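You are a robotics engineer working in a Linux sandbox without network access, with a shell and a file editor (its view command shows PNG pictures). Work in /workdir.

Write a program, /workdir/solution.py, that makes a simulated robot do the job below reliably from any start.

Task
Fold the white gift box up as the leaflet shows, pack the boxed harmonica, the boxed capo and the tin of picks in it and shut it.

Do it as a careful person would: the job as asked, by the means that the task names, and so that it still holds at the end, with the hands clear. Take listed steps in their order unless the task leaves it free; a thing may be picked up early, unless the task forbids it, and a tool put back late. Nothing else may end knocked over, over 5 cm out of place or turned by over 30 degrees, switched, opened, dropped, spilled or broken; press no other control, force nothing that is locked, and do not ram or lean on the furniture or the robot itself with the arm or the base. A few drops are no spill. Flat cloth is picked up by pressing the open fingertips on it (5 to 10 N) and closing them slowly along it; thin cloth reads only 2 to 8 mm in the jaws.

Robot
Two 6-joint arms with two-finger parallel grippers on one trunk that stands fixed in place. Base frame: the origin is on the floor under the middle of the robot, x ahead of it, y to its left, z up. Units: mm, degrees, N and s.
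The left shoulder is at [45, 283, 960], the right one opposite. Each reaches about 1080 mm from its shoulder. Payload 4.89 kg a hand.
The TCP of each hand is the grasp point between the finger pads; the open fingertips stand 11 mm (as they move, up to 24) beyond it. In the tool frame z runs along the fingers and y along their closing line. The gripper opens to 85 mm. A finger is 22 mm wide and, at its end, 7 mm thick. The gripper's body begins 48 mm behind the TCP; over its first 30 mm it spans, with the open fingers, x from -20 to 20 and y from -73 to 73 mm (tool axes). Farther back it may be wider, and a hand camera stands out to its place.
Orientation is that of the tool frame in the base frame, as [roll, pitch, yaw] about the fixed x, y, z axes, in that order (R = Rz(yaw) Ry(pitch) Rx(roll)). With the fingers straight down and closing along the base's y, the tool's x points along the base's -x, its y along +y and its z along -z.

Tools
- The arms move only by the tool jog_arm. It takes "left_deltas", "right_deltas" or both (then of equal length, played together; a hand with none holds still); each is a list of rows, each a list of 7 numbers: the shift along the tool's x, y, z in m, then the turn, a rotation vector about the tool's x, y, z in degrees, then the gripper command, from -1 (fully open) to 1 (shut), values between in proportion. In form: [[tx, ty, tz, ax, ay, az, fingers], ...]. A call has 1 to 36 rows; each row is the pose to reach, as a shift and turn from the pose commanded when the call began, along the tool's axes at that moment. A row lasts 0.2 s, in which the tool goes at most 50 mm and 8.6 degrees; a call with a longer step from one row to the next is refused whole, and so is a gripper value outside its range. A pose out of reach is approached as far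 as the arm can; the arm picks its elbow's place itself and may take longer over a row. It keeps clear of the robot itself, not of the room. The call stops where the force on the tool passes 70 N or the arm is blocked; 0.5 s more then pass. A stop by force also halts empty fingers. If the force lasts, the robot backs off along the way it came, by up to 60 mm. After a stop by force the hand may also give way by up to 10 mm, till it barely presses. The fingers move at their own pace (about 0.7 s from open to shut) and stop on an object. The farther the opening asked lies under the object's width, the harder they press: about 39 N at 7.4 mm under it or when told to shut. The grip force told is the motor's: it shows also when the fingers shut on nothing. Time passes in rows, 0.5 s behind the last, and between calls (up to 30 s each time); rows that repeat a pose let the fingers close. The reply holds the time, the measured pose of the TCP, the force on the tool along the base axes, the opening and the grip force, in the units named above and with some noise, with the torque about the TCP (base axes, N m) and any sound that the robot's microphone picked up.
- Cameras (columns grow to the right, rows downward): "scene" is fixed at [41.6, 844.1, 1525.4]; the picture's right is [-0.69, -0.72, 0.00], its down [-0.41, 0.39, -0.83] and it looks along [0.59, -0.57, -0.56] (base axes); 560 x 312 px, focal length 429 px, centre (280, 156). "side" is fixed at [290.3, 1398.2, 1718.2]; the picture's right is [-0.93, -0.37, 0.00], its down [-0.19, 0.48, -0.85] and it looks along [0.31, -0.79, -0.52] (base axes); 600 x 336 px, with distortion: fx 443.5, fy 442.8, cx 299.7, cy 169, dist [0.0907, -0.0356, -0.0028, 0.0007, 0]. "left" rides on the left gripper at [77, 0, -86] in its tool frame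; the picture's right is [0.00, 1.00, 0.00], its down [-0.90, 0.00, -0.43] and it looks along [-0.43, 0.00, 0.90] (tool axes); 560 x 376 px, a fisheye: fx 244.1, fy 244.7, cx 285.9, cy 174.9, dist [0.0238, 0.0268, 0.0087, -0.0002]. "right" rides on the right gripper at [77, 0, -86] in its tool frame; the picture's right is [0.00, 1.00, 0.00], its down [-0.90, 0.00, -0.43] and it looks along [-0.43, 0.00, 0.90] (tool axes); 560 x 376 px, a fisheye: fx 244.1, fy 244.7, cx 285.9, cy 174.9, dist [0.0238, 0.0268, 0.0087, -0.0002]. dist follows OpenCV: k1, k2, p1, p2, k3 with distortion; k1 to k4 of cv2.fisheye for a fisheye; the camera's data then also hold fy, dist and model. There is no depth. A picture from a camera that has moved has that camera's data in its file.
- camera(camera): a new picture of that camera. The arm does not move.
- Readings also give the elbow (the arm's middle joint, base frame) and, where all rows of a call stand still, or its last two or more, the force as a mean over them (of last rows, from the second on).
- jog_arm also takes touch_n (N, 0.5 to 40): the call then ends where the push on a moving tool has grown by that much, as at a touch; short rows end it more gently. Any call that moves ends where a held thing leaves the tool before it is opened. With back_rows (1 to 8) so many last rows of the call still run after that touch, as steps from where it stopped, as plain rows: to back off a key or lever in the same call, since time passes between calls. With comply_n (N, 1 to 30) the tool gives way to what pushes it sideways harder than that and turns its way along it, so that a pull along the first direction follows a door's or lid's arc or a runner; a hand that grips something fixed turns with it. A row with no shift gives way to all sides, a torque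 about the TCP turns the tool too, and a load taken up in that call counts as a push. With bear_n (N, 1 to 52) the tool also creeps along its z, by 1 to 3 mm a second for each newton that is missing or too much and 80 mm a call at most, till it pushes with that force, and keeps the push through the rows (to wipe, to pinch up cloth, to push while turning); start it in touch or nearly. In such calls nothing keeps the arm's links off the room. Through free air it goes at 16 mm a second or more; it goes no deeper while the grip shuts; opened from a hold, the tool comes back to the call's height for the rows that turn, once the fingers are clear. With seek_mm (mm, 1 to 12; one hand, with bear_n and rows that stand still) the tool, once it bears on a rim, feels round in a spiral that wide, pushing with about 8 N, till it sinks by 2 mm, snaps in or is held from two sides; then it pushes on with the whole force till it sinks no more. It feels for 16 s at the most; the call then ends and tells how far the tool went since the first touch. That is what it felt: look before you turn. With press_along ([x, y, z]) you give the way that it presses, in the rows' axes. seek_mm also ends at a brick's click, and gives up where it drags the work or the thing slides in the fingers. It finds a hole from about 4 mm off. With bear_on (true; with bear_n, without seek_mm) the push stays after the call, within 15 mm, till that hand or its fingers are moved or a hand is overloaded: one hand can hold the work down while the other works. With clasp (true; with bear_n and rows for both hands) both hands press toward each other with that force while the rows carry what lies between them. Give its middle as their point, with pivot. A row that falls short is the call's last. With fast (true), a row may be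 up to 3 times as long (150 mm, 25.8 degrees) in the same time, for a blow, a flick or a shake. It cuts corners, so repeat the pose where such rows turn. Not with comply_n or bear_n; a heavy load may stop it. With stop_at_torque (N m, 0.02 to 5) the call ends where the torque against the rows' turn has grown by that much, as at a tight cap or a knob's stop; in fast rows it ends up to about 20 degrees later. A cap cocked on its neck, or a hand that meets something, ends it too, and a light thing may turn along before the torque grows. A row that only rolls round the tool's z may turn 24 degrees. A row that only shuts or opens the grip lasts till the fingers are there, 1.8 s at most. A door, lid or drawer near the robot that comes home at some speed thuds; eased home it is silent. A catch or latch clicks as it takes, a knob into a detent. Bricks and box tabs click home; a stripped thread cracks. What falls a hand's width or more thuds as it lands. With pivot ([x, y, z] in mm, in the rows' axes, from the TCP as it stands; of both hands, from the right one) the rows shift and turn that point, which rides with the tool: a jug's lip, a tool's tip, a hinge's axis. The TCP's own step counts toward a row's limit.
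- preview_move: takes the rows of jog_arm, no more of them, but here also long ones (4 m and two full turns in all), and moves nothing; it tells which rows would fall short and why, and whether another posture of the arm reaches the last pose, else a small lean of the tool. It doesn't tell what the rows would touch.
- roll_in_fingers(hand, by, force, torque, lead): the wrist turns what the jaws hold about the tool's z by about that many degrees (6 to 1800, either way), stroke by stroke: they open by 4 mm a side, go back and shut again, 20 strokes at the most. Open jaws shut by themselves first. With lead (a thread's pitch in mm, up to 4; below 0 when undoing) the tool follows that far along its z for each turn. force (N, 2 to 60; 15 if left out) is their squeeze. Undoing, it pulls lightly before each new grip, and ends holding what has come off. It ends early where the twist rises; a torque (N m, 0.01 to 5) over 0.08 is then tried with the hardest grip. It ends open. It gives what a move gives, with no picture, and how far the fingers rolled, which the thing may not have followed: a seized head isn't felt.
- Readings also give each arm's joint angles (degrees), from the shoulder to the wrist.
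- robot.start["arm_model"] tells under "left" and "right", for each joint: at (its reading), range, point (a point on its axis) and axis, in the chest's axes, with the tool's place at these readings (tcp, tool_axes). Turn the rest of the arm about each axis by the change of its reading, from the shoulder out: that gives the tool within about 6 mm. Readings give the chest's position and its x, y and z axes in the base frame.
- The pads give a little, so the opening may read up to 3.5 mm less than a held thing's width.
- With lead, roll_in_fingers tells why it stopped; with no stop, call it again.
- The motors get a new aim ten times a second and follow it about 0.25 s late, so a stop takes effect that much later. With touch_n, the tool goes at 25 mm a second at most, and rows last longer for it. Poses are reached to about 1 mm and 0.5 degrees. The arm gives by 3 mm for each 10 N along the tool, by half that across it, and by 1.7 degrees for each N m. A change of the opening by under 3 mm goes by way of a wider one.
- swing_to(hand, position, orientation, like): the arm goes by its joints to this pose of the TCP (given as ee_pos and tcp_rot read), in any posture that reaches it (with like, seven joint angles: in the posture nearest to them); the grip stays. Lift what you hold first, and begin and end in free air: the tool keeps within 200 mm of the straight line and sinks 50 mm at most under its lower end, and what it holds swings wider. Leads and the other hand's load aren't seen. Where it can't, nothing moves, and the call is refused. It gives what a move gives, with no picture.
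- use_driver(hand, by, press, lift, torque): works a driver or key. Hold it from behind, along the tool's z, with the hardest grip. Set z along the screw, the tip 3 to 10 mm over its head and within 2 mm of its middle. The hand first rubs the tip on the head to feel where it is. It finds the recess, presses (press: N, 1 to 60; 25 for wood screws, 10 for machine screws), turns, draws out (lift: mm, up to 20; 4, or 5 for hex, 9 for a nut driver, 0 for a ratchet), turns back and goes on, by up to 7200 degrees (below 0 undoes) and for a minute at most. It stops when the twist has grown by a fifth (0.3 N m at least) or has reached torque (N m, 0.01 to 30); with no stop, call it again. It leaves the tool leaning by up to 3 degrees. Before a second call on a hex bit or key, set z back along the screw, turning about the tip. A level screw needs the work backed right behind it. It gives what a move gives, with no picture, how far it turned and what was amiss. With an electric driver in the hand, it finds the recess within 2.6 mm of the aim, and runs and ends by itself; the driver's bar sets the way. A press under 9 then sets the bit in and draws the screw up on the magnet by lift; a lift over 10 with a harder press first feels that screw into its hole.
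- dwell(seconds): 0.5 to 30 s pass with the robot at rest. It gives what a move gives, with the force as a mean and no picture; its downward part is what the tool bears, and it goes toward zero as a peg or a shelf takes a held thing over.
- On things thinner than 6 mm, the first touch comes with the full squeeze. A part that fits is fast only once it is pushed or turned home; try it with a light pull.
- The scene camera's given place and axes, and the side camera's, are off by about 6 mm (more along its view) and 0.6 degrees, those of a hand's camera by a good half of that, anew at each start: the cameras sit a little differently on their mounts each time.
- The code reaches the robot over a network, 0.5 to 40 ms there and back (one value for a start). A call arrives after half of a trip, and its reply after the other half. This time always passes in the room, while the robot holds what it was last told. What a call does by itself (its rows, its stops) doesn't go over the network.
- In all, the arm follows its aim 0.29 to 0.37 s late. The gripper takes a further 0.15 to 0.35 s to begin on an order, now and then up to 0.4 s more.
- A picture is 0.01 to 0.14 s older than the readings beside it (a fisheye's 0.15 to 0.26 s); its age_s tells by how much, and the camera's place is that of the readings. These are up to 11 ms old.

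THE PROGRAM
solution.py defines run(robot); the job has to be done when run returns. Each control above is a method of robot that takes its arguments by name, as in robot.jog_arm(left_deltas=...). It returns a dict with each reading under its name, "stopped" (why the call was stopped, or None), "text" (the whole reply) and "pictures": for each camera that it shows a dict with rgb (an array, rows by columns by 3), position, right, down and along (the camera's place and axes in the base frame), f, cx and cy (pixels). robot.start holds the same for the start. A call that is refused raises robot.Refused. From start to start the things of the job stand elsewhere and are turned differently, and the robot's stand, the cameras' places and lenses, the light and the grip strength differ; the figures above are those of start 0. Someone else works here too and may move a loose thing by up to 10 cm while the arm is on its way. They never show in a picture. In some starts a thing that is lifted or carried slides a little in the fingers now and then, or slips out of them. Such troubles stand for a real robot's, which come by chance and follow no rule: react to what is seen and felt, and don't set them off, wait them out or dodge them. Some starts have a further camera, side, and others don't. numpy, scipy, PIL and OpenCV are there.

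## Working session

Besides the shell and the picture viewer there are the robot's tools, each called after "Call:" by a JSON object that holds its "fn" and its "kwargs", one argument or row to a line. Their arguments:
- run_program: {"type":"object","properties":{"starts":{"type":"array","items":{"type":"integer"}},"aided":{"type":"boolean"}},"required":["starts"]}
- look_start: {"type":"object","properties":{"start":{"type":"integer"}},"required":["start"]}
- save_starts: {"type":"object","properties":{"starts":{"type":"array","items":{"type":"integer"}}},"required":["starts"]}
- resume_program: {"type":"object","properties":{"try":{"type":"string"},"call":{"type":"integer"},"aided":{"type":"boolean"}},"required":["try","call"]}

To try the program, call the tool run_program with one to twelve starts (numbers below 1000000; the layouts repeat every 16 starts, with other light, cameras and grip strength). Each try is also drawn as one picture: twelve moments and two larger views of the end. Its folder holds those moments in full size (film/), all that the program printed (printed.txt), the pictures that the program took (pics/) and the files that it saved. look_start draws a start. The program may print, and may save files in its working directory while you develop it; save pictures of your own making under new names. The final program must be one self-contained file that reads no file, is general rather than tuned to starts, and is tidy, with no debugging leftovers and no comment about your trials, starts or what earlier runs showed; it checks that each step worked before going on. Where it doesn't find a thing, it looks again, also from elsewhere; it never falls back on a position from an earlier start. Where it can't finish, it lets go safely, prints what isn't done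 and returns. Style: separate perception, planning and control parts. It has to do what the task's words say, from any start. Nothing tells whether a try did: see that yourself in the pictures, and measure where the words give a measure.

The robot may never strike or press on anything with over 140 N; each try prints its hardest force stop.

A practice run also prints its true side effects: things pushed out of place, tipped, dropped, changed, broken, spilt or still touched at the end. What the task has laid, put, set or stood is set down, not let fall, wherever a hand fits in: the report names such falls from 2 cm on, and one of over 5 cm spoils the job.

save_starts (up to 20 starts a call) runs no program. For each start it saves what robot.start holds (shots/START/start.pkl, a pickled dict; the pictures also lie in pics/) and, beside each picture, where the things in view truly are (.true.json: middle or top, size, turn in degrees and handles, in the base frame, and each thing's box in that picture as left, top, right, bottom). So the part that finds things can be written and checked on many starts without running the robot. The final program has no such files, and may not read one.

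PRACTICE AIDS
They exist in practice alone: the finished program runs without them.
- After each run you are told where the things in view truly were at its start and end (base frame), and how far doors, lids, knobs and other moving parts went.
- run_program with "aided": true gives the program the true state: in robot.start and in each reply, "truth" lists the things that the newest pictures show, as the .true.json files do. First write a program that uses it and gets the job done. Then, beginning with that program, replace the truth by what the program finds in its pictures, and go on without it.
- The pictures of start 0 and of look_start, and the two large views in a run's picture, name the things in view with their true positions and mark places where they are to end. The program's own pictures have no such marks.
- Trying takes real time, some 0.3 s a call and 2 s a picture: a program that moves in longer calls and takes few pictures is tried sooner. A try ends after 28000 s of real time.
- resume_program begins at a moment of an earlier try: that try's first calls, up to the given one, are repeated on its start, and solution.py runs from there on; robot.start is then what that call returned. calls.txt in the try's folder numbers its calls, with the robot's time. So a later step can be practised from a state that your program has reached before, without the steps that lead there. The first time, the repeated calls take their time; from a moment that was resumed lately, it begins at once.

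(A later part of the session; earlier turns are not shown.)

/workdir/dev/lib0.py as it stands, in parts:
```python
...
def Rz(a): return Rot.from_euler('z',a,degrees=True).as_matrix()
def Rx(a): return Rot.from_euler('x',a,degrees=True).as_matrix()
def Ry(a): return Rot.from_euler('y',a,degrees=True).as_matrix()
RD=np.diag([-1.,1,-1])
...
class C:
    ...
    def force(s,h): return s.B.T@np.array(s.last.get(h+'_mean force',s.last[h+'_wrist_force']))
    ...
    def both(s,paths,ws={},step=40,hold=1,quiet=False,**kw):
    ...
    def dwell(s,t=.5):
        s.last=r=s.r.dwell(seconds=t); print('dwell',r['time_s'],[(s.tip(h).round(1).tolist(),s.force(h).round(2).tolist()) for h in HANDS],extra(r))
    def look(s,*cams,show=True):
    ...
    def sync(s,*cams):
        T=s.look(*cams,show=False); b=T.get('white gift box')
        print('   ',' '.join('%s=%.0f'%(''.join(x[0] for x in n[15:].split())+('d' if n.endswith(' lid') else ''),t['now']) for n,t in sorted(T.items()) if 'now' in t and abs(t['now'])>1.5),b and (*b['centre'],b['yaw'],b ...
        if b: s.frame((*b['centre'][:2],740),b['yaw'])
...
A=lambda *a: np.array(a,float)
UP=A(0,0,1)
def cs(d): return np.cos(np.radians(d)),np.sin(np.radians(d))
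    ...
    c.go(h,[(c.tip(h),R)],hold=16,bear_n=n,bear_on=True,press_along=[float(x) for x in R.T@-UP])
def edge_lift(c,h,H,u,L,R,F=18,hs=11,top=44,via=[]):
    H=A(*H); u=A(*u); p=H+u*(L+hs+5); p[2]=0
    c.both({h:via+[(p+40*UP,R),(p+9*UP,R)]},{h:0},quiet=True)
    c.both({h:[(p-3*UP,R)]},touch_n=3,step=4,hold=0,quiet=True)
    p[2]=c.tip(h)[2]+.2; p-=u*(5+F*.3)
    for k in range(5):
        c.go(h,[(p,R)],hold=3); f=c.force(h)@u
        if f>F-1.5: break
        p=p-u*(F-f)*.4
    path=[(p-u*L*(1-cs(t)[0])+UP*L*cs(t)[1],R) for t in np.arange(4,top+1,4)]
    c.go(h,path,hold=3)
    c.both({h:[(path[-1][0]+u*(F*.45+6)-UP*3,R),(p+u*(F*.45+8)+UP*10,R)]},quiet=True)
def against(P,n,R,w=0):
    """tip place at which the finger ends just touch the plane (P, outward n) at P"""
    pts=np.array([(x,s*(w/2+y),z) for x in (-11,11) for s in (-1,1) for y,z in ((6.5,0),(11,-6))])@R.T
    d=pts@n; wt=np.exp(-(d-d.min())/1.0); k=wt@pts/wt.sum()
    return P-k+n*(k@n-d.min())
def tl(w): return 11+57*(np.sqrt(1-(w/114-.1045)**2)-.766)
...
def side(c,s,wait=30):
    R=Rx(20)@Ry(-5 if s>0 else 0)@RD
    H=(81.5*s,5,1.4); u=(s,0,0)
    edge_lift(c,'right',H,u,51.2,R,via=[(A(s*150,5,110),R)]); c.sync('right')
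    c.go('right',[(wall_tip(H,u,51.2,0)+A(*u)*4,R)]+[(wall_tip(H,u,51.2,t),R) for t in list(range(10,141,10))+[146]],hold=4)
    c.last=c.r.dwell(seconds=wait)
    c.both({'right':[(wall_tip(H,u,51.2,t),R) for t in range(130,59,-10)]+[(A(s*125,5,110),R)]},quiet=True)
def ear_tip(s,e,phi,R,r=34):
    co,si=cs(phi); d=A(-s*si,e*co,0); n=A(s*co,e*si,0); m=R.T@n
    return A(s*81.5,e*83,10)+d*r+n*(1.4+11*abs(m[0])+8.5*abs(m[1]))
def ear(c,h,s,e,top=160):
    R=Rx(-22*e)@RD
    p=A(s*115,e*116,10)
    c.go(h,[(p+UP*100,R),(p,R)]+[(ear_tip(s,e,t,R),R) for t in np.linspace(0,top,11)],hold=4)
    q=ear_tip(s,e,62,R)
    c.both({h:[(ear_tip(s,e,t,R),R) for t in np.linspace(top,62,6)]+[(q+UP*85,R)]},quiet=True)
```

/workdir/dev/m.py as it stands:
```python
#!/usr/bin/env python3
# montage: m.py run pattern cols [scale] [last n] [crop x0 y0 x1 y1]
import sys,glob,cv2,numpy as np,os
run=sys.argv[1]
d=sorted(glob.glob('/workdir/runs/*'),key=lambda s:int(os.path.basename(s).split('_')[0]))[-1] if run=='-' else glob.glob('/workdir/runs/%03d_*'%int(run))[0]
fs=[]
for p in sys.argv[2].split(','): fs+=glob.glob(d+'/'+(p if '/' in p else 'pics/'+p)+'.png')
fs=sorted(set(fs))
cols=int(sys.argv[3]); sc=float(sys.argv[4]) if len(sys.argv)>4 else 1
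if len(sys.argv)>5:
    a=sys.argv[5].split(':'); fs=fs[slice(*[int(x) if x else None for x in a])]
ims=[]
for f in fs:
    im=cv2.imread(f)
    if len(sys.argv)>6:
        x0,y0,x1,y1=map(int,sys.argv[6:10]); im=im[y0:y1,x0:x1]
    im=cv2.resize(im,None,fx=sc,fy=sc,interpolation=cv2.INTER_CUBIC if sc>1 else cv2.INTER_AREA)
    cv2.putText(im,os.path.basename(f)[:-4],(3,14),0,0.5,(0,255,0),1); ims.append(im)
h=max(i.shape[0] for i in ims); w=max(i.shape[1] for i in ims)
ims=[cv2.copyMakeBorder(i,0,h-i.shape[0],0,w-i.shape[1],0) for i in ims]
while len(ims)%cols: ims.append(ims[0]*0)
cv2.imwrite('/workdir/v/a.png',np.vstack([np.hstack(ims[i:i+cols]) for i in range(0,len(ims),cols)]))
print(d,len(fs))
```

Call:
{"fn": "resume_program", "kwargs": {
  "try": "runs/025_start3",
  "call": 46,
  "aided": true
}}

```text
start 3: the program ran to its end; ended at 176 s after 23 calls; force stops 0; side effects: fan box is still touched; picture: runs/026_start3/film.png
truly, at the start (base frame, mm): white gift box middle [755.0, -102.0, 741.0], turned 2.0 degrees; boxed harmonica middle [786.0, 318.0, 750.0], turned -90.0 degrees; white gift box inside top [755.0, -100.0, 743.0], turned 2.0 degrees; boxed capo middle [643.0, -340.0, 749.0], turned 12.0 degrees; tin of picks middle [680.0, 300.0, 748.0], turned 13.0 degrees; white gift box lid flap middle [746.0, 223.0, 741.0], turned to -0.0 degrees (shut 90.0, open 0.0); white gift box lid middle [749.0, 119.0, 741.0], turned to 0.0 degrees (shut 90.0, open 0.0); white gift box left lid wing middle [651.0, 120.0, 741.0], turned to 0.0 degrees (shut 90.0, open 0.0); white gift box left front ear middle [650.0, -217.0, 741.0], turned to -0.0 degrees (shut 90.0, open 0.0); white gift box right lid wing middle [846.0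, 125.0, 741.0], turned to 0.0 degrees (shut 90.0, open 0.0); white gift box wall top middle [759.0, -245.0, 741.0], turned to -0.0 degrees (shut 90.0, open 0.0); white gift box inner wall middle [760.0, -274.0, 741.0], turned to -0.0 degrees (shut 90.0, open 0.0); white gift box front wall middle [758.0, -215.0, 741.0], turned to -0.0 degrees (shut 90.0, open 0.0); white gift box left side middle [647.0, -105.0, 741.0], turned to -0.0 degrees (shut 90.0, open 0.0); white gift box back wall middle [752.0, 11.0, 741.0], turned to -0.0 degrees (shut 90.0, open 0.0); white gift box left back ear middle [644.0, 8.0, 741.0], turned to 0.0 degrees (shut 90.0, open 0.0)
truly, at the end (base frame, mm): white gift box middle [758.0, -102.0, 741.0], turned 1.0 degrees; white gift box inside top [758.0, -100.0, 743.0], turned 1.0 degrees; boxed capo middle [643.0, -340.0, 749.0], turned 12.0 degrees; white gift box inner wall middle [760.0, -226.0, 807.0], turned to 57.9 degrees (shut 90.0, open 0.0); white gift box wall top middle [760.0, -230.0, 780.0], turned to 5.1 degrees (shut 90.0, open 0.0); white gift box front wall middle [760.0, -209.0, 759.0], turned to 42.1 degrees (shut 90.0, open 0.0); white gift box back wall middle [756.0, 11.0, 742.0], turned to 0.6 degrees (shut 90.0, open 0.0); white gift box right front ear middle [815.0, -188.0, 771.0], turned to 82.8 degrees (shut 90.0, open 0.0); white gift box left front ear middle [703.0, -190.0, 771.0], turned to 81.8 degrees (shut 90.0, open 0.0); white gift box right side middle [843.0, -101.0, 768.0], turned to 83.6 degrees (shut 90.0, open 0.0); white gift box left side middle [673.0, -104.0, 768.0], turned to 82.7 degrees (shut 90.0, open 0.0); white gift box right back ear middle [841.0, 12.0, 768.0], turned to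 -0.6 degrees (shut 90.0, open 0.0); white gift box left back ear middle [671.0, 9.0, 768.0], turned to -0.5 degrees (shut 90.0, open 0.0); white gift box lid middle [754.0, 119.0, 742.0], turned to -0.6 degrees (shut 90.0, open 0.0); white gift box right lid wing middle [852.0, 124.0, 742.0], turned to -0.0 degrees (shut 90.0, open 0.0); white gift box left lid wing middle [657.0, 121.0, 742.0], turned to -0.0 degrees (shut 90.0, open 0.0)
truly, parts that move: white gift box lid flap turns from 90 (shut) to 0 (open) degrees: -0 at the start, -0 to -0 on the way, 0 at the end; white gift box lid turns from 90 (shut) to 0 (open) degrees: 0 at the start, -0.6 to 0 on the way, -0.6 at the end; white gift box left lid wing turns from 90 (shut) to 0 (open) degrees: 0 at the start, 0 to 0 on the way, -0 at the end; white gift box left front ear turns from 90 (shut) to 0 (open) degrees: -0 at the start, -0.5 to 153.6 on the way, 81.8 at the end; white gift box right lid wing turns from 90 (shut) to 0 (open) degrees: 0 at the start, 0 to 0 on the way, -0 at the end; white gift box wall top turns from 90 (shut) to 0 (open) degrees: -0 at the start, -0.1 to 16.8 on the way, 5.1 at the end; white gift box inner wall turns from 90 (shut) to 0 (open) degrees: -0 at the start, -0 to 98.9 on the way, 57.9 at the end; white gift box front wall turns from 90 (shut) to 0 (open) degrees: -0 at the start, -0.1 to 93.1 on the way, 42.1 at the end
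151.0 right want [  0.  -72.   56.1] tip [  0.3 -71.3  57.6] F [ 2.6 -1.1  5.7] w 51.6 []
    fw=69 iw=80 lfe=84 ls=79 rfe=84 rs=80 wt=14 (758.0, -102.0, 741.0, 1.0, 0)
153.3 right want [  0.  -69.   39.1] tip [  0.8 -67.5  41.2] F [-0.4  1.5  9.6] w 53.2 []
    fw=79 iw=88 lfe=94 ls=80 rfe=87 rs=80 wt=15 (758.0, -102.0, 741.0, 1.0, 0)
155.0 right want [  0.  -69.   23.1] tip [  0.5 -66.1  27.3] F [1.4 4.  9.9] w 54.8 []
    fw=79 iw=91 lfe=94 ls=81 rfe=87 rs=81 wt=13 (758.0, -102.0, 741.0, 1.0, 0)
156.4 right want [  0.  -69.    5.1] tip [  0.3 -66.5  17.5] F [-4.5  0.7 23.8] w 55.9 ['stopped in row 5 (right hand): the held thing left the tool; the commanded pose is now the measured one']
    fw=78 iw=91 lfe=87 ls=82 rfe=87 rs=81 wt=14 (758.0, -102.0, 741.0, 1.0, 0)
158.2 right want [  0.  -74.    7.6] tip [  0.7 -70.3  15.6] F [-6.8  5.4 22.5] w 55.0 []
    fw=75 iw=93 lfe=87 ls=82 rfe=87 rs=82 wt=14 (758.0, -102.0, 741.0, 1.0, 0)
159.9 right want [  0.  -80.    8.3] tip [  0.9 -77.5  15.3] F [-8.2  4.5 20.4] w 55.6 []
    fw=68 iw=96 lfe=86 ls=84 rfe=86 rs=84 wt=14 (758.0, -102.0, 741.0, 1.0, 0)
161.3 right want [  0.  -82.5   8.3] tip [  0.9 -80.9  14.8] F [-5.8  2.9 18.2] w 56.0 []
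    fw=65 iw=98 lfe=86 ls=85 rfe=86 rs=85 wt=14 (758.0, -102.0, 741.0, 1.0, 0)
167.8 right want [  0. -83.   8.] tip [  1.  -81.5  14.4] F [-6.   0.4 18.4] w 56.0 []
    fw=64 iw=99 lfe=86 ls=85 rfe=86 rs=85 wt=14 (758.0, -102.0, 741.0, 1.0, 0)
175.1 right want [  0. -83.   8.] tip [  1.8 -82.1  20. ] F [-1.7 -3.5  7.8] w 43.9 []
    fw=59 iw=96 lfe=84 ls=83 rfe=84 rs=84 wt=12 (758.0, -102.0, 741.0, 1.0, 0)
176.2 right want [  0. -83. 110.] tip [  1.4 -83.7  56.3] F [ 0.8 -0.6 -0.2] w 27.4 ['stopped in row 4 (right hand): the held thing left the tool; the commanded pose is now the measured one']
    fw=42 iw=59 lfe=82 ls=83 rfe=83 rs=84 wt=5 (758.0, -102.0, 741.0, 1.0, 0)
```

```bash
cd /workdir; cat runs/025_start3/calls.txt | tail -26 | head -14| tr '\n' ';'
cat >> dev/lib0.py <<'E'
def yz(a,r=1): co,si=cs(a); return A(0,-co,si)*r
def front_point(th,rho,d):
    """outer-face point d from crease 2, and the outward normal"""
    P=A(0,-86.5,1.4)+yz(th,53)+yz(th+rho*.55,6.8)+yz(th+rho,d-6.8); n=yz(th+rho-90)
    return P+1.4*n,n
def roll(c,log=True):
    h='right'; Rb=RD; W=42
    def at(p,w): return (p+A(0,-w/2,-(24-tl(w))),Rb,w)     # p: end of the leading pad
    def tip(th,rho):
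        if th+rho<=90:
            P,n=front_point(th,rho,55); p=P+A(0,-11,-18); p[2]=max(p[2],1.5); return p
        return against(*front_point(th,rho,43),Rb)
    def go(path,n=3):
        c.both({h:path},hold=n,quiet=not log)
        if log: c.sync('right')
    c.both({h:[at(A(0,-216,30),W),at(A(0,-216,12),W),at(A(0,-212,1.5),W)]},quiet=True)
    go([at(tip(*a),W) for a in [(0,20),(0,30),(0,40),(0,50),(0,60),(0,70),(10,70),(20,70),(30,72),(40,75),(50,78),(60,81),(70,84),(78,87),(85,90)]])
    go([at(A(0,-47,z),W) for z in (52,44,36)])
    go([at(A(0,-47,z),W) for z in (28,18,8)])
    def shut(ws):
        path=[]
        for a,b in zip(ws,ws[1:]):
            p=at(A(0,-88.5+(a+b)/4+b/2,8),b)[0]; path+=[(p,Rb,a),(p,Rb,b)]
        go(path)
    shut((42,36,30)); shut((30,24,18)); shut((18,12))
    go([(A(0,-83,8),Rb,12),(A(0,-83,8),Rb,3)],4)
    go([(A(0,-83,4),Rb,3)],4)
    go([(A(0,-83,4),Rb,24)])
    go([(A(0,-83,110),Rb,24)])
E
cat > dev/e1.py <<'E'
def run(robot):
    c=C(robot,(757,-102,740),1.2)
    roll(c); c.look('scene','side','left',show=False)
E
dev/mk e1 1
```

```text
23 112.2 s jog_arm;24 114.8 s jog_arm;25 120.1 s jog_arm;26 122.7 s jog_arm;27 122.7 s camera;28 126.8 s jog_arm;29 128.3 s jog_arm;30 129.7 s jog_arm;31 133.2 s jog_arm;32 134.4 s jog_arm;33 134.4 s camera;34 137.7 s jog_arm;35 140.2 s jog_arm;36 140.2 s camera;     None
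```

Call:
{"fn": "resume_program", "kwargs": {
  "try": "runs/025_start3",
  "call": 33,
  "aided": true
}}

```text
start 3: the program ran to its end; ended at 194 s after 24 calls; force stops 0; side effects: fan box is still touched; fan box inner is still touched; picture: runs/027_start3/film.png
truly, at the start (base frame, mm): white gift box middle [755.0, -102.0, 741.0], turned 2.0 degrees; boxed harmonica middle [786.0, 318.0, 750.0], turned -90.0 degrees; white gift box inside top [755.0, -100.0, 743.0], turned 2.0 degrees; boxed capo middle [643.0, -340.0, 749.0], turned 12.0 degrees; tin of picks middle [680.0, 300.0, 748.0], turned 13.0 degrees; white gift box lid flap middle [746.0, 223.0, 741.0], turned to -0.0 degrees (shut 90.0, open 0.0); white gift box lid middle [749.0, 119.0, 741.0], turned to 0.0 degrees (shut 90.0, open 0.0); white gift box left lid wing middle [651.0, 120.0, 741.0], turned to 0.0 degrees (shut 90.0, open 0.0); white gift box left front ear middle [650.0, -217.0, 741.0], turned to -0.0 degrees (shut 90.0, open 0.0); white gift box right lid wing middle [846.0, 125.0, 741.0], turned to 0.0 degrees (shut 90.0, open 0.0); white gift box wall top middle [759.0, -245.0, 741.0], turned to -0.0 degrees (shut 90.0, open 0.0); white gift box inner wall middle [760.0, -274.0, 741.0], turned to -0.0 degrees (shut 90.0, open 0.0); white gift box front wall middle [758.0, -215.0, 741.0], turned to -0.0 degrees (shut 90.0, open 0.0); white gift box left side middle [647.0, -105.0, 741.0], turned to -0.0 degrees (shut 90.0, open 0.0); white gift box back wall middle [752.0, 11.0, 741.0], turned to -0.0 degrees (shut 90.0, open 0.0); white gift box left back ear middle [644.0, 8.0, 741.0], turned to 0.0 degrees (shut 90.0, open 0.0)
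truly, at the end (base frame, mm): white gift box middle [757.0, -103.0, 741.0], turned 0.0 degrees; white gift box inside top [757.0, -101.0, 743.0], turned 0.0 degrees; boxed capo middle [643.0, -340.0, 749.0], turned 12.0 degrees; white gift box inner wall middle [758.0, -210.0, 788.0], turned to 112.3 degrees (shut 90.0, open 0.0); white gift box wall top middle [758.0, -233.0, 777.0], turned to 11.1 degrees (shut 90.0, open 0.0); white gift box front wall middle [758.0, -210.0, 758.0], turned to 38.8 degrees (shut 90.0, open 0.0); white gift box left front ear middle [705.0, -188.0, 768.0], turned to 87.6 degrees (shut 90.0, open 0.0); white gift box right front ear middle [810.0, -187.0, 768.0], turned to 87.5 degrees (shut 90.0, open 0.0); white gift box back wall middle [756.0, 10.0, 742.0], turned to 0.5 degrees (shut 90.0, open 0.0); white gift box right side middle [839.0, -102.0, 768.0], turned to 89.3 degrees (shut 90.0, open 0.0); white gift box left side middle [675.0, -103.0, 768.0], turned to 89.2 degrees (shut 90.0, open 0.0); white gift box right back ear middle [839.0, 10.0, 768.0], turned to -0.6 degrees (shut 90.0, open 0.0); white gift box left back ear middle [674.0, 9.0, 768.0], turned to -0.5 degrees (shut 90.0, open 0.0); white gift box lid middle [756.0, 118.0, 742.0], turned to -0.6 degrees (shut 90.0, open 0.0); white gift box right lid wing middle [853.0, 123.0, 742.0], turned to -0.0 degrees (shut 90.0, open 0.0); white gift box left lid wing middle [658.0, 121.0, 742.0], turned to -0.0 degrees (shut 90.0, open 0.0)
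truly, parts that move: white gift box lid flap turns from 90 (shut) to 0 (open) degrees: -0 at the start, -0 to -0 on the way, -0 at the end; white gift box lid turns from 90 (shut) to 0 (open) degrees: 0 at the start, -0.6 to 0 on the way, -0.6 at the end; white gift box left lid wing turns from 90 (shut) to 0 (open) degrees: 0 at the start, 0 to 0 on the way, -0 at the end; white gift box left front ear turns from 90 (shut) to 0 (open) degrees: -0 at the start, -0.5 to 153.6 on the way, 87.6 at the end; white gift box right lid wing turns from 90 (shut) to 0 (open) degrees: 0 at the start, 0 to 0 on the way, -0 at the end; white gift box wall top turns from 90 (shut) to 0 (open) degrees: -0 at the start, -0.1 to 15.8 on the way, 11.1 at the end; white gift box inner wall turns from 90 (shut) to 0 (open) degrees: -0 at the start, -0 to 118.9 on the way, 112.3 at the end; white gift box front wall turns from 90 (shut) to 0 (open) degrees: -0 at the start, -0.1 to 90.8 on the way, 38.8 at the end
142.1 right want [  0.  -74.8  62.2] tip [ -0.1 -72.6  63.7] F [ 0.5 -0.4  3.1] w 43.2 []
    fw=91 iw=65 lfe=93 ls=78 rfe=92 rs=80 wt=16 (757.0, -102.0, 741.0, 1.0, 0)
144.9 right want [  0.  -68.   34.3] tip [  0.2 -67.4  44.5] F [-3.2 -1.5 23.7] w 45.2 []
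    fw=91 iw=100 lfe=91 ls=80 rfe=91 rs=80 wt=8 (758.0, -102.0, 741.0, 1.0, 0)
147.0 right want [  0.  -68.    6.3] tip [  1.5 -71.7  12.7] F [-0.3 -6.9 18.4] w 49.5 []
    fw=90 iw=104 lfe=91 ls=81 rfe=91 rs=81 wt=8 (758.0, -102.0, 741.0, 1.0, 0)
158.7 right want [  0.  -72.    7.6] tip [  1.2 -73.8  13. ] F [ 1.8 -6.9 10. ] w 46.0 []
    fw=90 iw=107 lfe=90 ls=82 rfe=90 rs=82 wt=8 (758.0, -102.0, 741.0, 1.0, 0)
170.4 right want [  0.  -78.    8.3] tip [  0.4 -75.1  13. ] F [4.6 3.5 9.4] w 44.1 []
    fw=89 iw=112 lfe=90 ls=83 rfe=90 rs=83 wt=8 (757.0, -102.0, 741.0, 1.0, 0)
176.8 right want [  0.  -81.    8.3] tip [  1.2 -76.2  13.2] F [ 5.5 10.1  9.5] w 44.1 []
    fw=88 iw=112 lfe=89 ls=83 rfe=89 rs=83 wt=9 (757.0, -102.0, 741.0, 1.0, 0)
183.5 right want [  0. -83.   8.] tip [  0.6 -77.7  13.2] F [ 6.2 11.3  8.9] w 43.3 []
    fw=88 iw=114 lfe=89 ls=84 rfe=89 rs=84 wt=9 (757.0, -103.0, 741.0, 0.0, 0)
185.2 right want [  0. -83.   4.] tip [  2.2 -77.2  13.2] F [ 8.2 14.2 15.8] w 43.0 []
    fw=88 iw=115 lfe=89 ls=85 rfe=89 rs=85 wt=9 (757.0, -103.0, 741.0, 0.0, 0)
192.3 right want [  0. -83.   4.] tip [  2.2 -76.9  13.4] F [-0.6  0.2  0.5] w 41.8 []
    fw=88 iw=119 lfe=89 ls=85 rfe=89 rs=85 wt=6 (757.0, -103.0, 741.0, 0.0, 0)
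193.4 right want [  0. -83. 110.] tip [  0.2 -84.   50.8] F [ 0.7 -0.6  2. ] w 35.1 ['stopped in row 3 (right hand): the held thing left the tool; the commanded pose is now the measured one']
    fw=38 iw=112 lfe=86 ls=89 rfe=86 rs=89 wt=11 (757.0, -103.0, 741.0, 0.0, 0)
```

```bash
cd /workdir
python3 - <<'E'
s=open('/workdir/dev/lib0.py').read()
s=s.replace("top=44,via=[]):","top=44,via=[],curl=0):")
s=s.replace("path=[(p-u*L*(1-cs(t)[0])+UP*L*cs(t)[1],R) for t in np.arange(4,top+1,4)]",
"rad=lambda t:L-curl*max(0,t-20)/(top-20)\n    path=[(p-u*(L-rad(t)*cs(t)[0])+UP*rad(t)*cs(t)[1],R) for t in np.arange(4,top+1,4)]")
s=s.replace("[(0,20),(0,30),(0,40),(0,50),(0,60),(0,70),(10,70),(20,70),(30,72),(40,75)","[(3,18),(8,28),(12,40),(15,50),(18,60),(22,68),(30,72),(40,75)")
open('/workdir/dev/lib0.py','w').write(s)
E
cat > dev/e1.py <<'E'
def run(robot):
    c=C(robot,(757,-103,740),1.2); R=Rz(90)@RD
    edge_lift(c,'right',(0,-86.5,1.4),(0,-1,0),109.5,R,F=13,via=[(A(0,-200,120),R)],curl=7); c.sync('right')
    roll(c); c.look('scene','side','left',show=False)
E
dev/mk e1 1
```

```text
     None
```

Call:
{"fn": "resume_program", "kwargs": {
  "try": "runs/025_start3",
  "call": 27,
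  "aided": true
}}

```text
start 3: the program ran to its end; ended at 164 s after 30 calls; force stops 0; side effects: fan box is still touched; picture: runs/028_start3/film.png
truly, at the start (base frame, mm): white gift box middle [755.0, -102.0, 741.0], turned 2.0 degrees; boxed harmonica middle [786.0, 318.0, 750.0], turned -90.0 degrees; white gift box inside top [755.0, -100.0, 743.0], turned 2.0 degrees; boxed capo middle [643.0, -340.0, 749.0], turned 12.0 degrees; tin of picks middle [680.0, 300.0, 748.0], turned 13.0 degrees; white gift box lid flap middle [746.0, 223.0, 741.0], turned to -0.0 degrees (shut 90.0, open 0.0); white gift box lid middle [749.0, 119.0, 741.0], turned to 0.0 degrees (shut 90.0, open 0.0); white gift box left lid wing middle [651.0, 120.0, 741.0], turned to 0.0 degrees (shut 90.0, open 0.0); white gift box left front ear middle [650.0, -217.0, 741.0], turned to -0.0 degrees (shut 90.0, open 0.0); white gift box right lid wing middle [846.0, 125.0, 741.0], turned to 0.0 degrees (shut 90.0, open 0.0); white gift box wall top middle [759.0, -245.0, 741.0], turned to -0.0 degrees (shut 90.0, open 0.0); white gift box inner wall middle [760.0, -274.0, 741.0], turned to -0.0 degrees (shut 90.0, open 0.0); white gift box front wall middle [758.0, -215.0, 741.0], turned to -0.0 degrees (shut 90.0, open 0.0); white gift box left side middle [647.0, -105.0, 741.0], turned to -0.0 degrees (shut 90.0, open 0.0); white gift box back wall middle [752.0, 11.0, 741.0], turned to -0.0 degrees (shut 90.0, open 0.0); white gift box left back ear middle [644.0, 8.0, 741.0], turned to 0.0 degrees (shut 90.0, open 0.0)
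truly, at the end (base frame, mm): white gift box middle [758.0, -102.0, 741.0], turned 1.0 degrees; boxed harmonica middle [786.0, 318.0, 750.0], turned -90.0 degrees; white gift box inside top [758.0, -101.0, 743.0], turned 1.0 degrees; boxed capo middle [643.0, -340.0, 749.0], turned 12.0 degrees; white gift box inner wall middle [759.0, -199.0, 801.0], turned to 70.6 degrees (shut 90.0, open 0.0); white gift box back wall middle [756.0, 11.0, 742.0], turned to 0.5 degrees (shut 90.0, open 0.0); white gift box wall top middle [759.0, -222.0, 786.0], turned to 31.4 degrees (shut 90.0, open 0.0); white gift box right side middle [842.0, -101.0, 768.0], turned to 84.1 degrees (shut 90.0, open 0.0); white gift box left side middle [673.0, -103.0, 768.0], turned to 83.2 degrees (shut 90.0, open 0.0); white gift box right back ear middle [841.0, 11.0, 768.0], turned to -0.6 degrees (shut 90.0, open 0.0); white gift box left back ear middle [671.0, 9.0, 768.0], turned to -0.5 degrees (shut 90.0, open 0.0); white gift box front wall middle [759.0, -205.0, 762.0], turned to 51.4 degrees (shut 90.0, open 0.0); white gift box right front ear middle [814.0, -188.0, 771.0], turned to 82.8 degrees (shut 90.0, open 0.0); white gift box left front ear middle [703.0, -190.0, 771.0], turned to 82.0 degrees (shut 90.0, open 0.0); white gift box lid middle [755.0, 119.0, 742.0], turned to -0.6 degrees (shut 90.0, open 0.0); white gift box right lid wing middle [852.0, 124.0, 742.0], turned to -0.0 degrees (shut 90.0, open 0.0)
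truly, parts that move: white gift box lid flap turns from 90 (shut) to 0 (open) degrees: -0 at the start, -0 to -0 on the way, -0 at the end; white gift box lid turns from 90 (shut) to 0 (open) degrees: 0 at the start, -0.6 to 0 on the way, -0.6 at the end; white gift box left lid wing turns from 90 (shut) to 0 (open) degrees: 0 at the start, 0 to 0 on the way, -0 at the end; white gift box left front ear turns from 90 (shut) to 0 (open) degrees: -0 at the start, -0.5 to 153.6 on the way, 82 at the end; white gift box right lid wing turns from 90 (shut) to 0 (open) degrees: 0 at the start, 0 to 0 on the way, -0 at the end; white gift box wall top turns from 90 (shut) to 0 (open) degrees: -0 at the start, -0.1 to 60 on the way, 31.4 at the end; white gift box inner wall turns from 90 (shut) to 0 (open) degrees: -0 at the start, -0.2 to 120.8 on the way, 70.6 at the end; white gift box front wall turns from 90 (shut) to 0 (open) degrees: -0 at the start, -0 to 92.1 on the way, 51.4 at the end
129.7 right want [   0.  -203.1    0.3] tip [   0.2 -207.9    0. ] F [ -1.7 -12.9   0.5] w 0.0 []
133.2 right want [   0.  -167.3   71.5] tip [   0.6 -166.8   71.9] F [-0.1 -2.7  0.7] w 0.0 []
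    fw=3 lfe=82 ls=78 rfe=83 rs=80 wt=16 (757.0, -102.0, 741.0, 1.0, 0)
141.9 right want [  0.  -74.8  62.2] tip [  0.6 -72.   64.5] F [ 1.6 -0.3  4. ] w 43.2 []
    fw=92 iw=11 lfe=108 ls=81 rfe=105 rs=82 wt=60 (757.0, -102.0, 741.0, 1.0, 0)
144.4 right want [  0.  -68.   34.3] tip [  1.1 -67.   44.3] F [-2.4 -2.  21.6] w 45.1 []
    fw=91 iw=74 lfe=101 ls=84 rfe=100 rs=84 wt=32 (757.0, -102.0, 741.0, 1.0, 0)
147.0 right want [  0.  -68.    6.3] tip [  0.3 -67.3   6.9] F [ 0.9 -3.4  4. ] w 42.9 []
    fw=89 iw=88 lfe=90 ls=86 rfe=90 rs=86 wt=47 (757.0, -102.0, 741.0, 1.0, 0)
149.7 right want [  0.  -72.    7.6] tip [  0.1 -75.4   8.7] F [-0.8 -4.6  0.5] w 26.2 []
    fw=90 iw=114 lfe=90 ls=86 rfe=90 rs=86 wt=44 (757.0, -102.0, 741.0, 1.0, 0)
152.4 right want [  0.  -78.    8.3] tip [  0.3 -79.    8. ] F [ 0.4 -5.   0. ] w 18.3 []
    fw=90 iw=118 lfe=90 ls=88 rfe=90 rs=88 wt=51 (758.0, -102.0, 741.0, 1.0, 0)
155.2 right want [  0.  -81.    8.3] tip [  0.  -81.6   7.9] F [-2.4 -5.8  0.6] w 12.7 []
    fw=90 iw=120 lfe=90 ls=88 rfe=90 rs=88 wt=55 (758.0, -102.0, 741.0, 1.0, 0)
157.7 right want [  0. -83.   8.] tip [  0.2 -83.7   8.1] F [ 0.3 -3.4  0.1] w 9.2 []
    fw=90 iw=121 lfe=90 ls=88 rfe=90 rs=88 wt=59 (758.0, -102.0, 741.0, 1.0, 0)
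159.3 right want [  0. -83.   4.] tip [  0.2 -83.7   8.1] F [-1.3 -3.4  6. ] w 9.2 []
    fw=90 iw=120 lfe=90 ls=88 rfe=90 rs=88 wt=59 (758.0, -102.0, 741.0, 1.0, 0)
161.6 right want [  0. -83.   4.] tip [  0.4 -83.7   8.4] F [-0.2  1.4  0.9] w 24.3 []
    fw=90 iw=116 lfe=90 ls=88 rfe=90 rs=88 wt=54 (758.0, -102.0, 741.0, 1.0, 0)
163.5 right want [  0. -83. 110.] tip [  0.7 -81.1 108.6] F [-0.4  0.1  0.2] w 24.0 []
    fw=51 iw=71 lfe=82 ls=83 rfe=83 rs=84 wt=31 (758.0, -102.0, 741.0, 1.0, 0)
```

```bash
cd /workdir; ls runs/028_start3/pics | grep png | tr '\n' ' '; python3 dev/m.py - '*right*' 2 2.4 1:5 120 110 450 330
```

```text
041_right.png 048_right.png 052_right.png 054_right.png 057_right.png 059_right.png 061_right.png 064_right.png 066_right.png 068_right.png 070_right.png 073_right.png 074_scene.png 075_side.png 076_left.png /workdir/runs/028_start3 4
```

View /workdir/v/a.png

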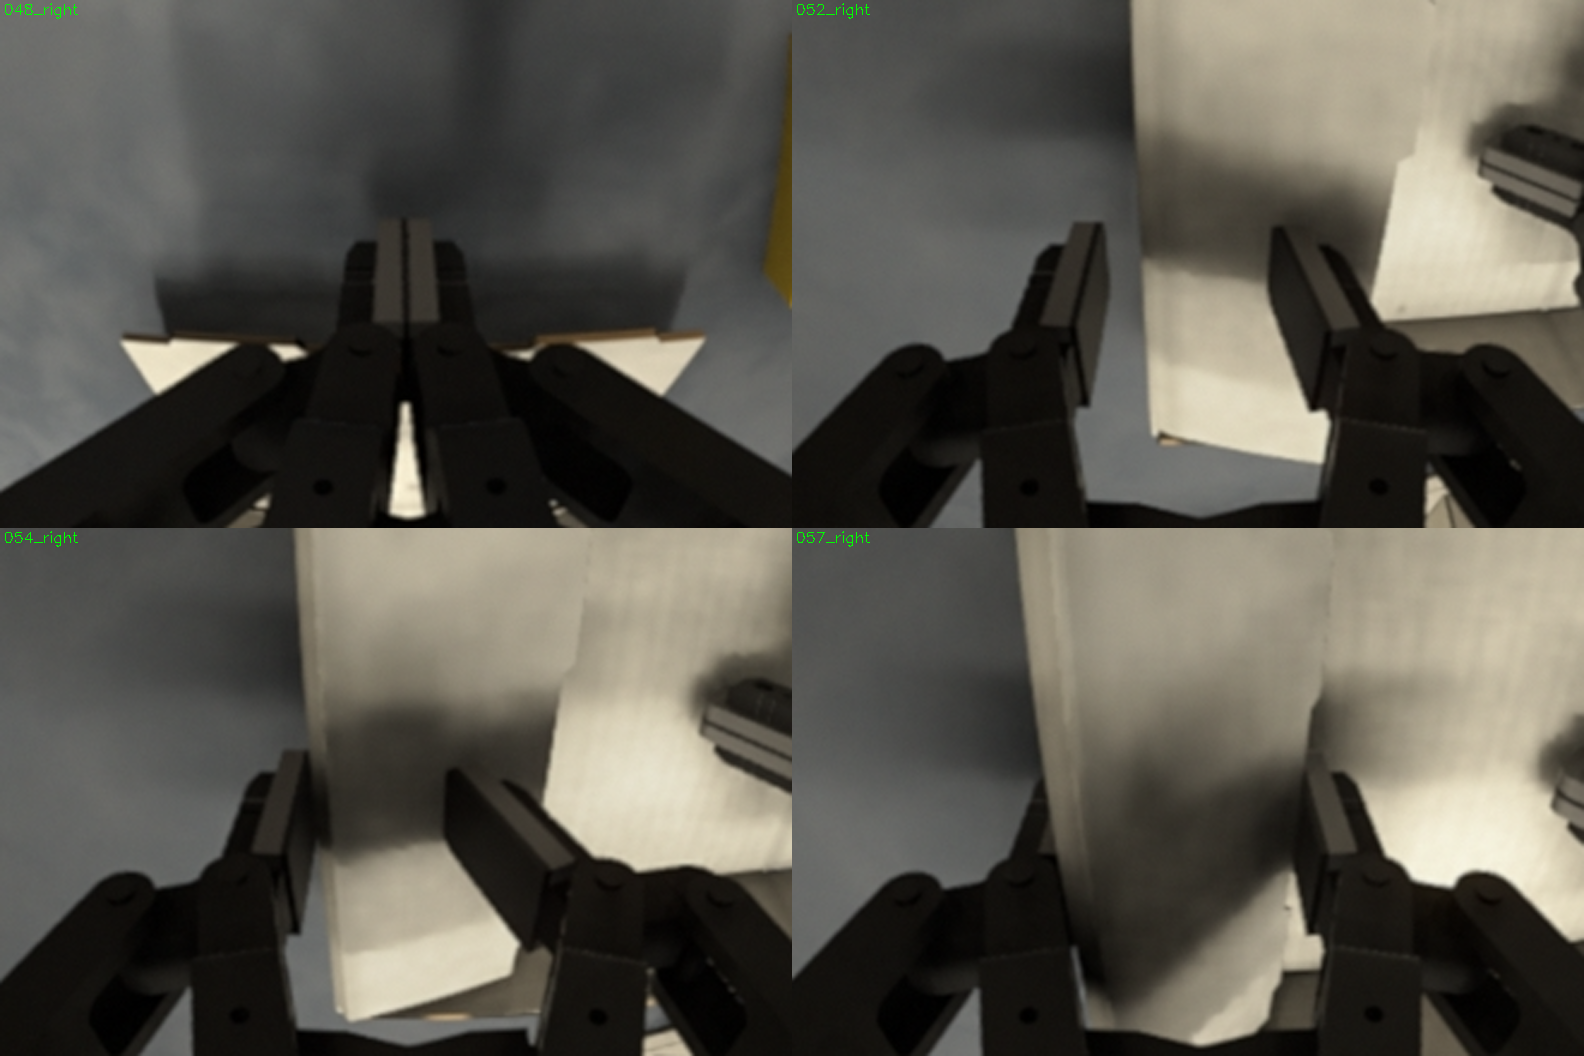

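```bash
cd /workdir
python3 - <<'E'
s=open('/workdir/dev/lib0.py').read()
s=s.replace("list(range(10,141,10))+[146]],hold=4)\n    c.last=c.r.dwell(seconds=wait)","list(range(10,141,10))+[148,155]],hold=4)\n    c.r.dwell(seconds=30); c.last=c.r.dwell(seconds=30); c.sync('right')")
s=s.replace("A(s*81.5,e*83,10)+d*r","A(s*81.5,e*83,7.5)+d*r")
s=s.replace("def ear(c,h,s,e,top=160):\n    R=Rx(-22*e)@RD","def ear(c,h,s,e,top=160):\n    R=Ry(-4*s)@Rx(-24*e)@RD")
s=s.replace("W=42","W=44").replace("(0,-47,z)","(0,-45,z)").replace("shut((42,36,30))","shut((44,37,30))")
open('/workdir/dev/lib0.py','w').write(s)
E
cat > dev/e1.py <<'E'
def run(robot):
    c=C(robot,(755,-102,740),1.65)
    side(c,-1); side(c,1); c.sync('right')
    ear(c,'right',1,-1); ear(c,'right',-1,-1); c.sync('right')
    R=Rz(90)@RD
    edge_lift(c,'right',(0,-86.5,1.4),(0,-1,0),109.5,R,F=13,via=[(A(0,-200,120),R)],curl=7); c.sync('right')
    roll(c); c.look('scene','side','left',show=False)
E
dev/mk e1 1
```

```text
     None
```

Call:
{"fn": "resume_program", "kwargs": {
  "try": "runs/018_start3",
  "call": 3,
  "aided": true
}}

```text
start 3: the program ran to its end; ended at 226 s after 60 calls; force stops 0; side effects: fan box is still touched; picture: runs/029_start3/film.png
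truly, at the start (base frame, mm): white gift box middle [755.0, -102.0, 741.0], turned 2.0 degrees; boxed harmonica middle [786.0, 318.0, 750.0], turned -90.0 degrees; white gift box inside top [755.0, -100.0, 743.0], turned 2.0 degrees; boxed capo middle [643.0, -340.0, 749.0], turned 12.0 degrees; tin of picks middle [680.0, 300.0, 748.0], turned 13.0 degrees; white gift box lid flap middle [746.0, 223.0, 741.0], turned to -0.0 degrees (shut 90.0, open 0.0); white gift box lid middle [749.0, 119.0, 741.0], turned to 0.0 degrees (shut 90.0, open 0.0); white gift box left lid wing middle [651.0, 120.0, 741.0], turned to 0.0 degrees (shut 90.0, open 0.0); white gift box left front ear middle [650.0, -217.0, 741.0], turned to -0.0 degrees (shut 90.0, open 0.0); white gift box right lid wing middle [846.0, 125.0, 741.0], turned to 0.0 degrees (shut 90.0, open 0.0); white gift box wall top middle [759.0, -245.0, 741.0], turned to -0.0 degrees (shut 90.0, open 0.0); white gift box inner wall middle [760.0, -274.0, 741.0], turned to -0.0 degrees (shut 90.0, open 0.0); white gift box front wall middle [758.0, -215.0, 741.0], turned to -0.0 degrees (shut 90.0, open 0.0); white gift box left side middle [647.0, -105.0, 741.0], turned to -0.0 degrees (shut 90.0, open 0.0); white gift box back wall middle [752.0, 11.0, 741.0], turned to -0.0 degrees (shut 90.0, open 0.0); white gift box left back ear middle [644.0, 8.0, 741.0], turned to 0.0 degrees (shut 90.0, open 0.0)
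truly, at the end (base frame, mm): white gift box middle [758.0, -102.0, 741.0], turned 1.0 degrees; boxed harmonica middle [786.0, 318.0, 750.0], turned -90.0 degrees; white gift box inside top [758.0, -101.0, 743.0], turned 1.0 degrees; boxed capo middle [643.0, -340.0, 749.0], turned 12.0 degrees; white gift box back wall middle [756.0, 11.0, 742.0], turned to 0.5 degrees (shut 90.0, open 0.0); white gift box right side middle [842.0, -101.0, 768.0], turned to 84.5 degrees (shut 90.0, open 0.0); white gift box left side middle [675.0, -104.0, 768.0], turned to 86.3 degrees (shut 90.0, open 0.0); white gift box right back ear middle [849.0, 11.0, 767.0], turned to -17.1 degrees (shut 90.0, open 0.0); white gift box left back ear middle [663.0, 7.0, 767.0], turned to -19.8 degrees (shut 90.0, open 0.0); white gift box left front ear middle [705.0, -189.0, 770.0], turned to 84.2 degrees (shut 90.0, open 0.0); white gift box right front ear middle [814.0, -188.0, 771.0], turned to 83.5 degrees (shut 90.0, open 0.0); white gift box front wall middle [760.0, -216.0, 742.0], turned to 0.6 degrees (shut 90.0, open 0.0); white gift box wall top middle [760.0, -245.0, 743.0], turned to 6.0 degrees (shut 90.0, open 0.0); white gift box inner wall middle [761.0, -275.0, 746.0], turned to -0.7 degrees (shut 90.0, open 0.0); white gift box lid middle [754.0, 119.0, 742.0], turned to -0.6 degrees (shut 90.0, open 0.0); white gift box right lid wing middle [852.0, 124.0, 742.0], turned to -0.0 degrees (shut 90.0, open 0.0)
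truly, parts that move: white gift box lid flap turns from 90 (shut) to 0 (open) degrees: -0 at the start, -0 to -0 on the way, -0 at the end; white gift box lid turns from 90 (shut) to 0 (open) degrees: 0 at the start, -0.6 to 0 on the way, -0.6 at the end; white gift box left lid wing turns from 90 (shut) to 0 (open) degrees: 0 at the start, 0 to 0 on the way, 0 at the end; white gift box left front ear turns from 90 (shut) to 0 (open) degrees: -0 at the start, -39.5 to 158.1 on the way, 84.2 at the end; white gift box right lid wing turns from 90 (shut) to 0 (open) degrees: 0 at the start, 0 to 0 on the way, -0 at the end; white gift box wall top turns from 90 (shut) to 0 (open) degrees: -0 at the start, -0.1 to 6 on the way, 6 at the end; white gift box inner wall turns from 90 (shut) to 0 (open) degrees: -0 at the start, -1.6 to -0 on the way, -0.7 at the end; white gift box front wall turns from 90 (shut) to 0 (open) degrees: -0 at the start, -0 to 0.6 on the way, 0.6 at the end
, -102.0, 741.0, 1.0, 0)
107.7 right want [55.   5.  21.4] tip [58.9  5.5 26.7] F [11.8  1.4  9.9] w 0.2 []
    lbe=-20 lfe=-20 ls=89 rbe=-34 rfe=-34 rs=148 (757.0, -102.0, 741.0, 1.0, 0)
    lbe=-20 lfe=-20 ls=89 rbe=-17 rfe=-17 rs=88 (757.0, -102.0, 741.0, 1.0, 0)
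176.6 right want [ 56.6 -55.9   7.5] tip [ 56.4 -55.1   8.2] F [-0.4 -0.2 -0.2] w 0.2 []
184.5 right want [-56.6 -55.9   7.5] tip [-56.3 -56.2   6. ] F [ 0.7 -0.   0.2] w 0.2 []
    lbe=-20 lfe=84 ls=86 rbe=-17 rfe=84 rs=85 (757.0, -102.0, 741.0, 1.0, 0)
194.2 right want [   0.  -203.1    0.1] tip [   0.3 -208.7    0. ] F [ -1.  -13.3   0.4] w 0.2 []
197.6 right want [   0.  -167.3   71.3] tip [  -0.5 -166.8   71. ] F [-0.1 -0.1 -0. ] w 0.2 []
    iw=-2 lbe=-20 lfe=84 ls=86 rbe=-17 rfe=84 rs=85 wt=5 (758.0, -102.0, 741.0, 1.0, 0)
206.4 right want [  0.  -75.8  61.9] tip [  0.7 -75.5  62.3] F [-0.1  0.3  0. ] w 44.5 []
    lbe=-20 lfe=84 ls=86 rbe=-17 rfe=84 rs=85 wt=6 (758.0, -102.0, 741.0, 1.0, 0)
208.2 right want [  0. -67.  34.] tip [ -1.  -66.1  34.2] F [ 0.3 -0.1 -0.2] w 44.5 []
    lbe=-20 lfe=84 ls=86 rbe=-17 rfe=84 rs=85 wt=6 (758.0, -102.0, 741.0, 1.0, 0)
210.1 right want [  0. -67.   6.] tip [  0.2 -67.1   6.3] F [0.2 0.1 0.1] w 44.5 []
    lbe=-20 lfe=84 ls=86 rbe=-17 rfe=84 rs=85 wt=6 (758.0, -102.0, 741.0, 1.0, 0)
213.0 right want [  0.  -71.8   7.6] tip [ -0.5 -71.7   7.1] F [-0.   0.   0.2] w 30.6 []
    lbe=-20 lfe=84 ls=86 rbe=-17 rfe=84 rs=85 wt=6 (758.0, -102.0, 741.0, 1.0, 0)
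215.8 right want [  0.  -78.    8.3] tip [ -0.3 -77.1   7.9] F [ 0.1 -0.3 -0.1] w 17.7 []
    lbe=-20 lfe=84 ls=86 rbe=-17 rfe=84 rs=85 wt=6 (758.0, -102.0, 741.0, 1.0, 0)
217.9 right want [  0.  -81.    8.3] tip [ -1.1 -80.6   8.5] F [ 0.2 -0.3 -0.1] w 11.8 []
    lbe=-20 lfe=84 ls=86 rbe=-17 rfe=84 rs=84 wt=6 (758.0, -102.0, 741.0, 1.0, 0)
220.2 right want [  0. -83.   8.] tip [ -1.  -83.2   8.3] F [-0.  -0.1  0.2] w 3.2 []
    lbe=-20 lfe=84 ls=86 rbe=-17 rfe=84 rs=84 wt=6 (758.0, -102.0, 741.0, 1.0, 0)
221.8 right want [  0. -83.   4.] tip [ -0.4 -82.6   4.4] F [ 0.1 -0.1 -0.3] w 3.2 []
    lbe=-20 lfe=84 ls=86 rbe=-17 rfe=84 rs=84 wt=6 (758.0, -102.0, 741.0, 1.0, 0)
223.9 right want [  0. -83.   4.] tip [ -0.9 -82.6   4.5] F [ 0.  -0.  -0.1] w 24.1 []
    lbe=-20 lfe=84 ls=86 rbe=-17 rfe=84 rs=84 wt=6 (758.0, -102.0, 741.0, 1.0, 0)
225.8 right want [  0. -83. 110.] tip [ -1.  -80.9 111.7] F [-0.3  0.2  0.4] w 24.1 []
    lbe=-20 lfe=84 ls=86 rbe=-17 rfe=84 rs=84 wt=6 (758.0, -102.0, 741.0, 1.0, 0)
```

```bash
cd /workdir
cat runs/029_start3/calls.txt | sed -n 24,38p | tr '\n' ';'; python3 - <<'E'
s=open('/workdir/dev/lib0.py').read()
a=s.index('def edge_lift'); b=s.index('def against')
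s=s[:a]+'''def edge_lift(c,h,H,u,L,R,F=16,hs=11,steps=(3,7,12,18,24,30,37,44),via=[],F2=None):
    H=A(*H); u=A(*u); p=H+u*(L+hs+5); p[2]=0
    c.both({h:via+[(p+40*UP,R),(p+9*UP,R)]},{h:0},quiet=True)
    c.both({h:[(p-3*UP,R)]},touch_n=3,step=4,hold=0,quiet=True)
    p[2]=c.tip(h)[2]; p-=u*(5+F*.3); p0=p.copy(); log=[]
    for k in range(5):
        c.both({h:[(p,R)]},hold=3,quiet=True); f=c.force(h)@u
        if f>F-1.5: break
        p=p-u*(F-f)*.4
    rad=lambda t:u*cs(t)[0]+UP*cs(t)[1]
    log.append(round(f,1)); a=0
    for t in steps:
        want=F2 if F2 and t>26 else F
        p=p+L*(rad(t)-rad(a))-rad(t)*np.clip((want-f)*.3,-1,2); a=t
        c.both({h:[(p,R)]},hold=3,quiet=True); v=c.force(h); f=v@rad(t)
        log.append((round(f,1),round(-v@rad(t+90),1)))
        if f<2: break
    print('lift',' '.join(str(np.round(x,1).tolist()) for x in log))
    c.both({h:[(p+u*(F*.45+6)-UP*3,R),(p0+u*(F*.45+8)+UP*10,R)]},quiet=True)
'''+s[b:]
open('/workdir/dev/lib0.py','w').write(s)
E
cat > dev/e1.py <<'E'
def run(robot):
    c=C(robot,(757,-102,740),1.2)
    R=Rz(90)@RD
    edge_lift(c,'right',(0,-139.5,1.4),(0,-1,0),55,R,F=12,F2=14,via=[(A(0,-200,120),R)]); c.sync('right')
    roll(c); c.look('scene','side','left',show=False)
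E
dev/mk e1 1
```

```text
24 138.2 s dwell;25 168.7 s dwell;26 168.7 s camera;27 171.6 s jog_arm;28 171.6 s camera;29 176.6 s jog_arm;30 179.3 s jog_arm;31 184.5 s jog_arm;32 187.2 s jog_arm;33 187.2 s camera;34 191.2 s jog_arm;35 192.8 s jog_arm;36 194.2 s jog_arm;37 197.6 s jog_arm;38 199.1 s jog_arm;     None
```

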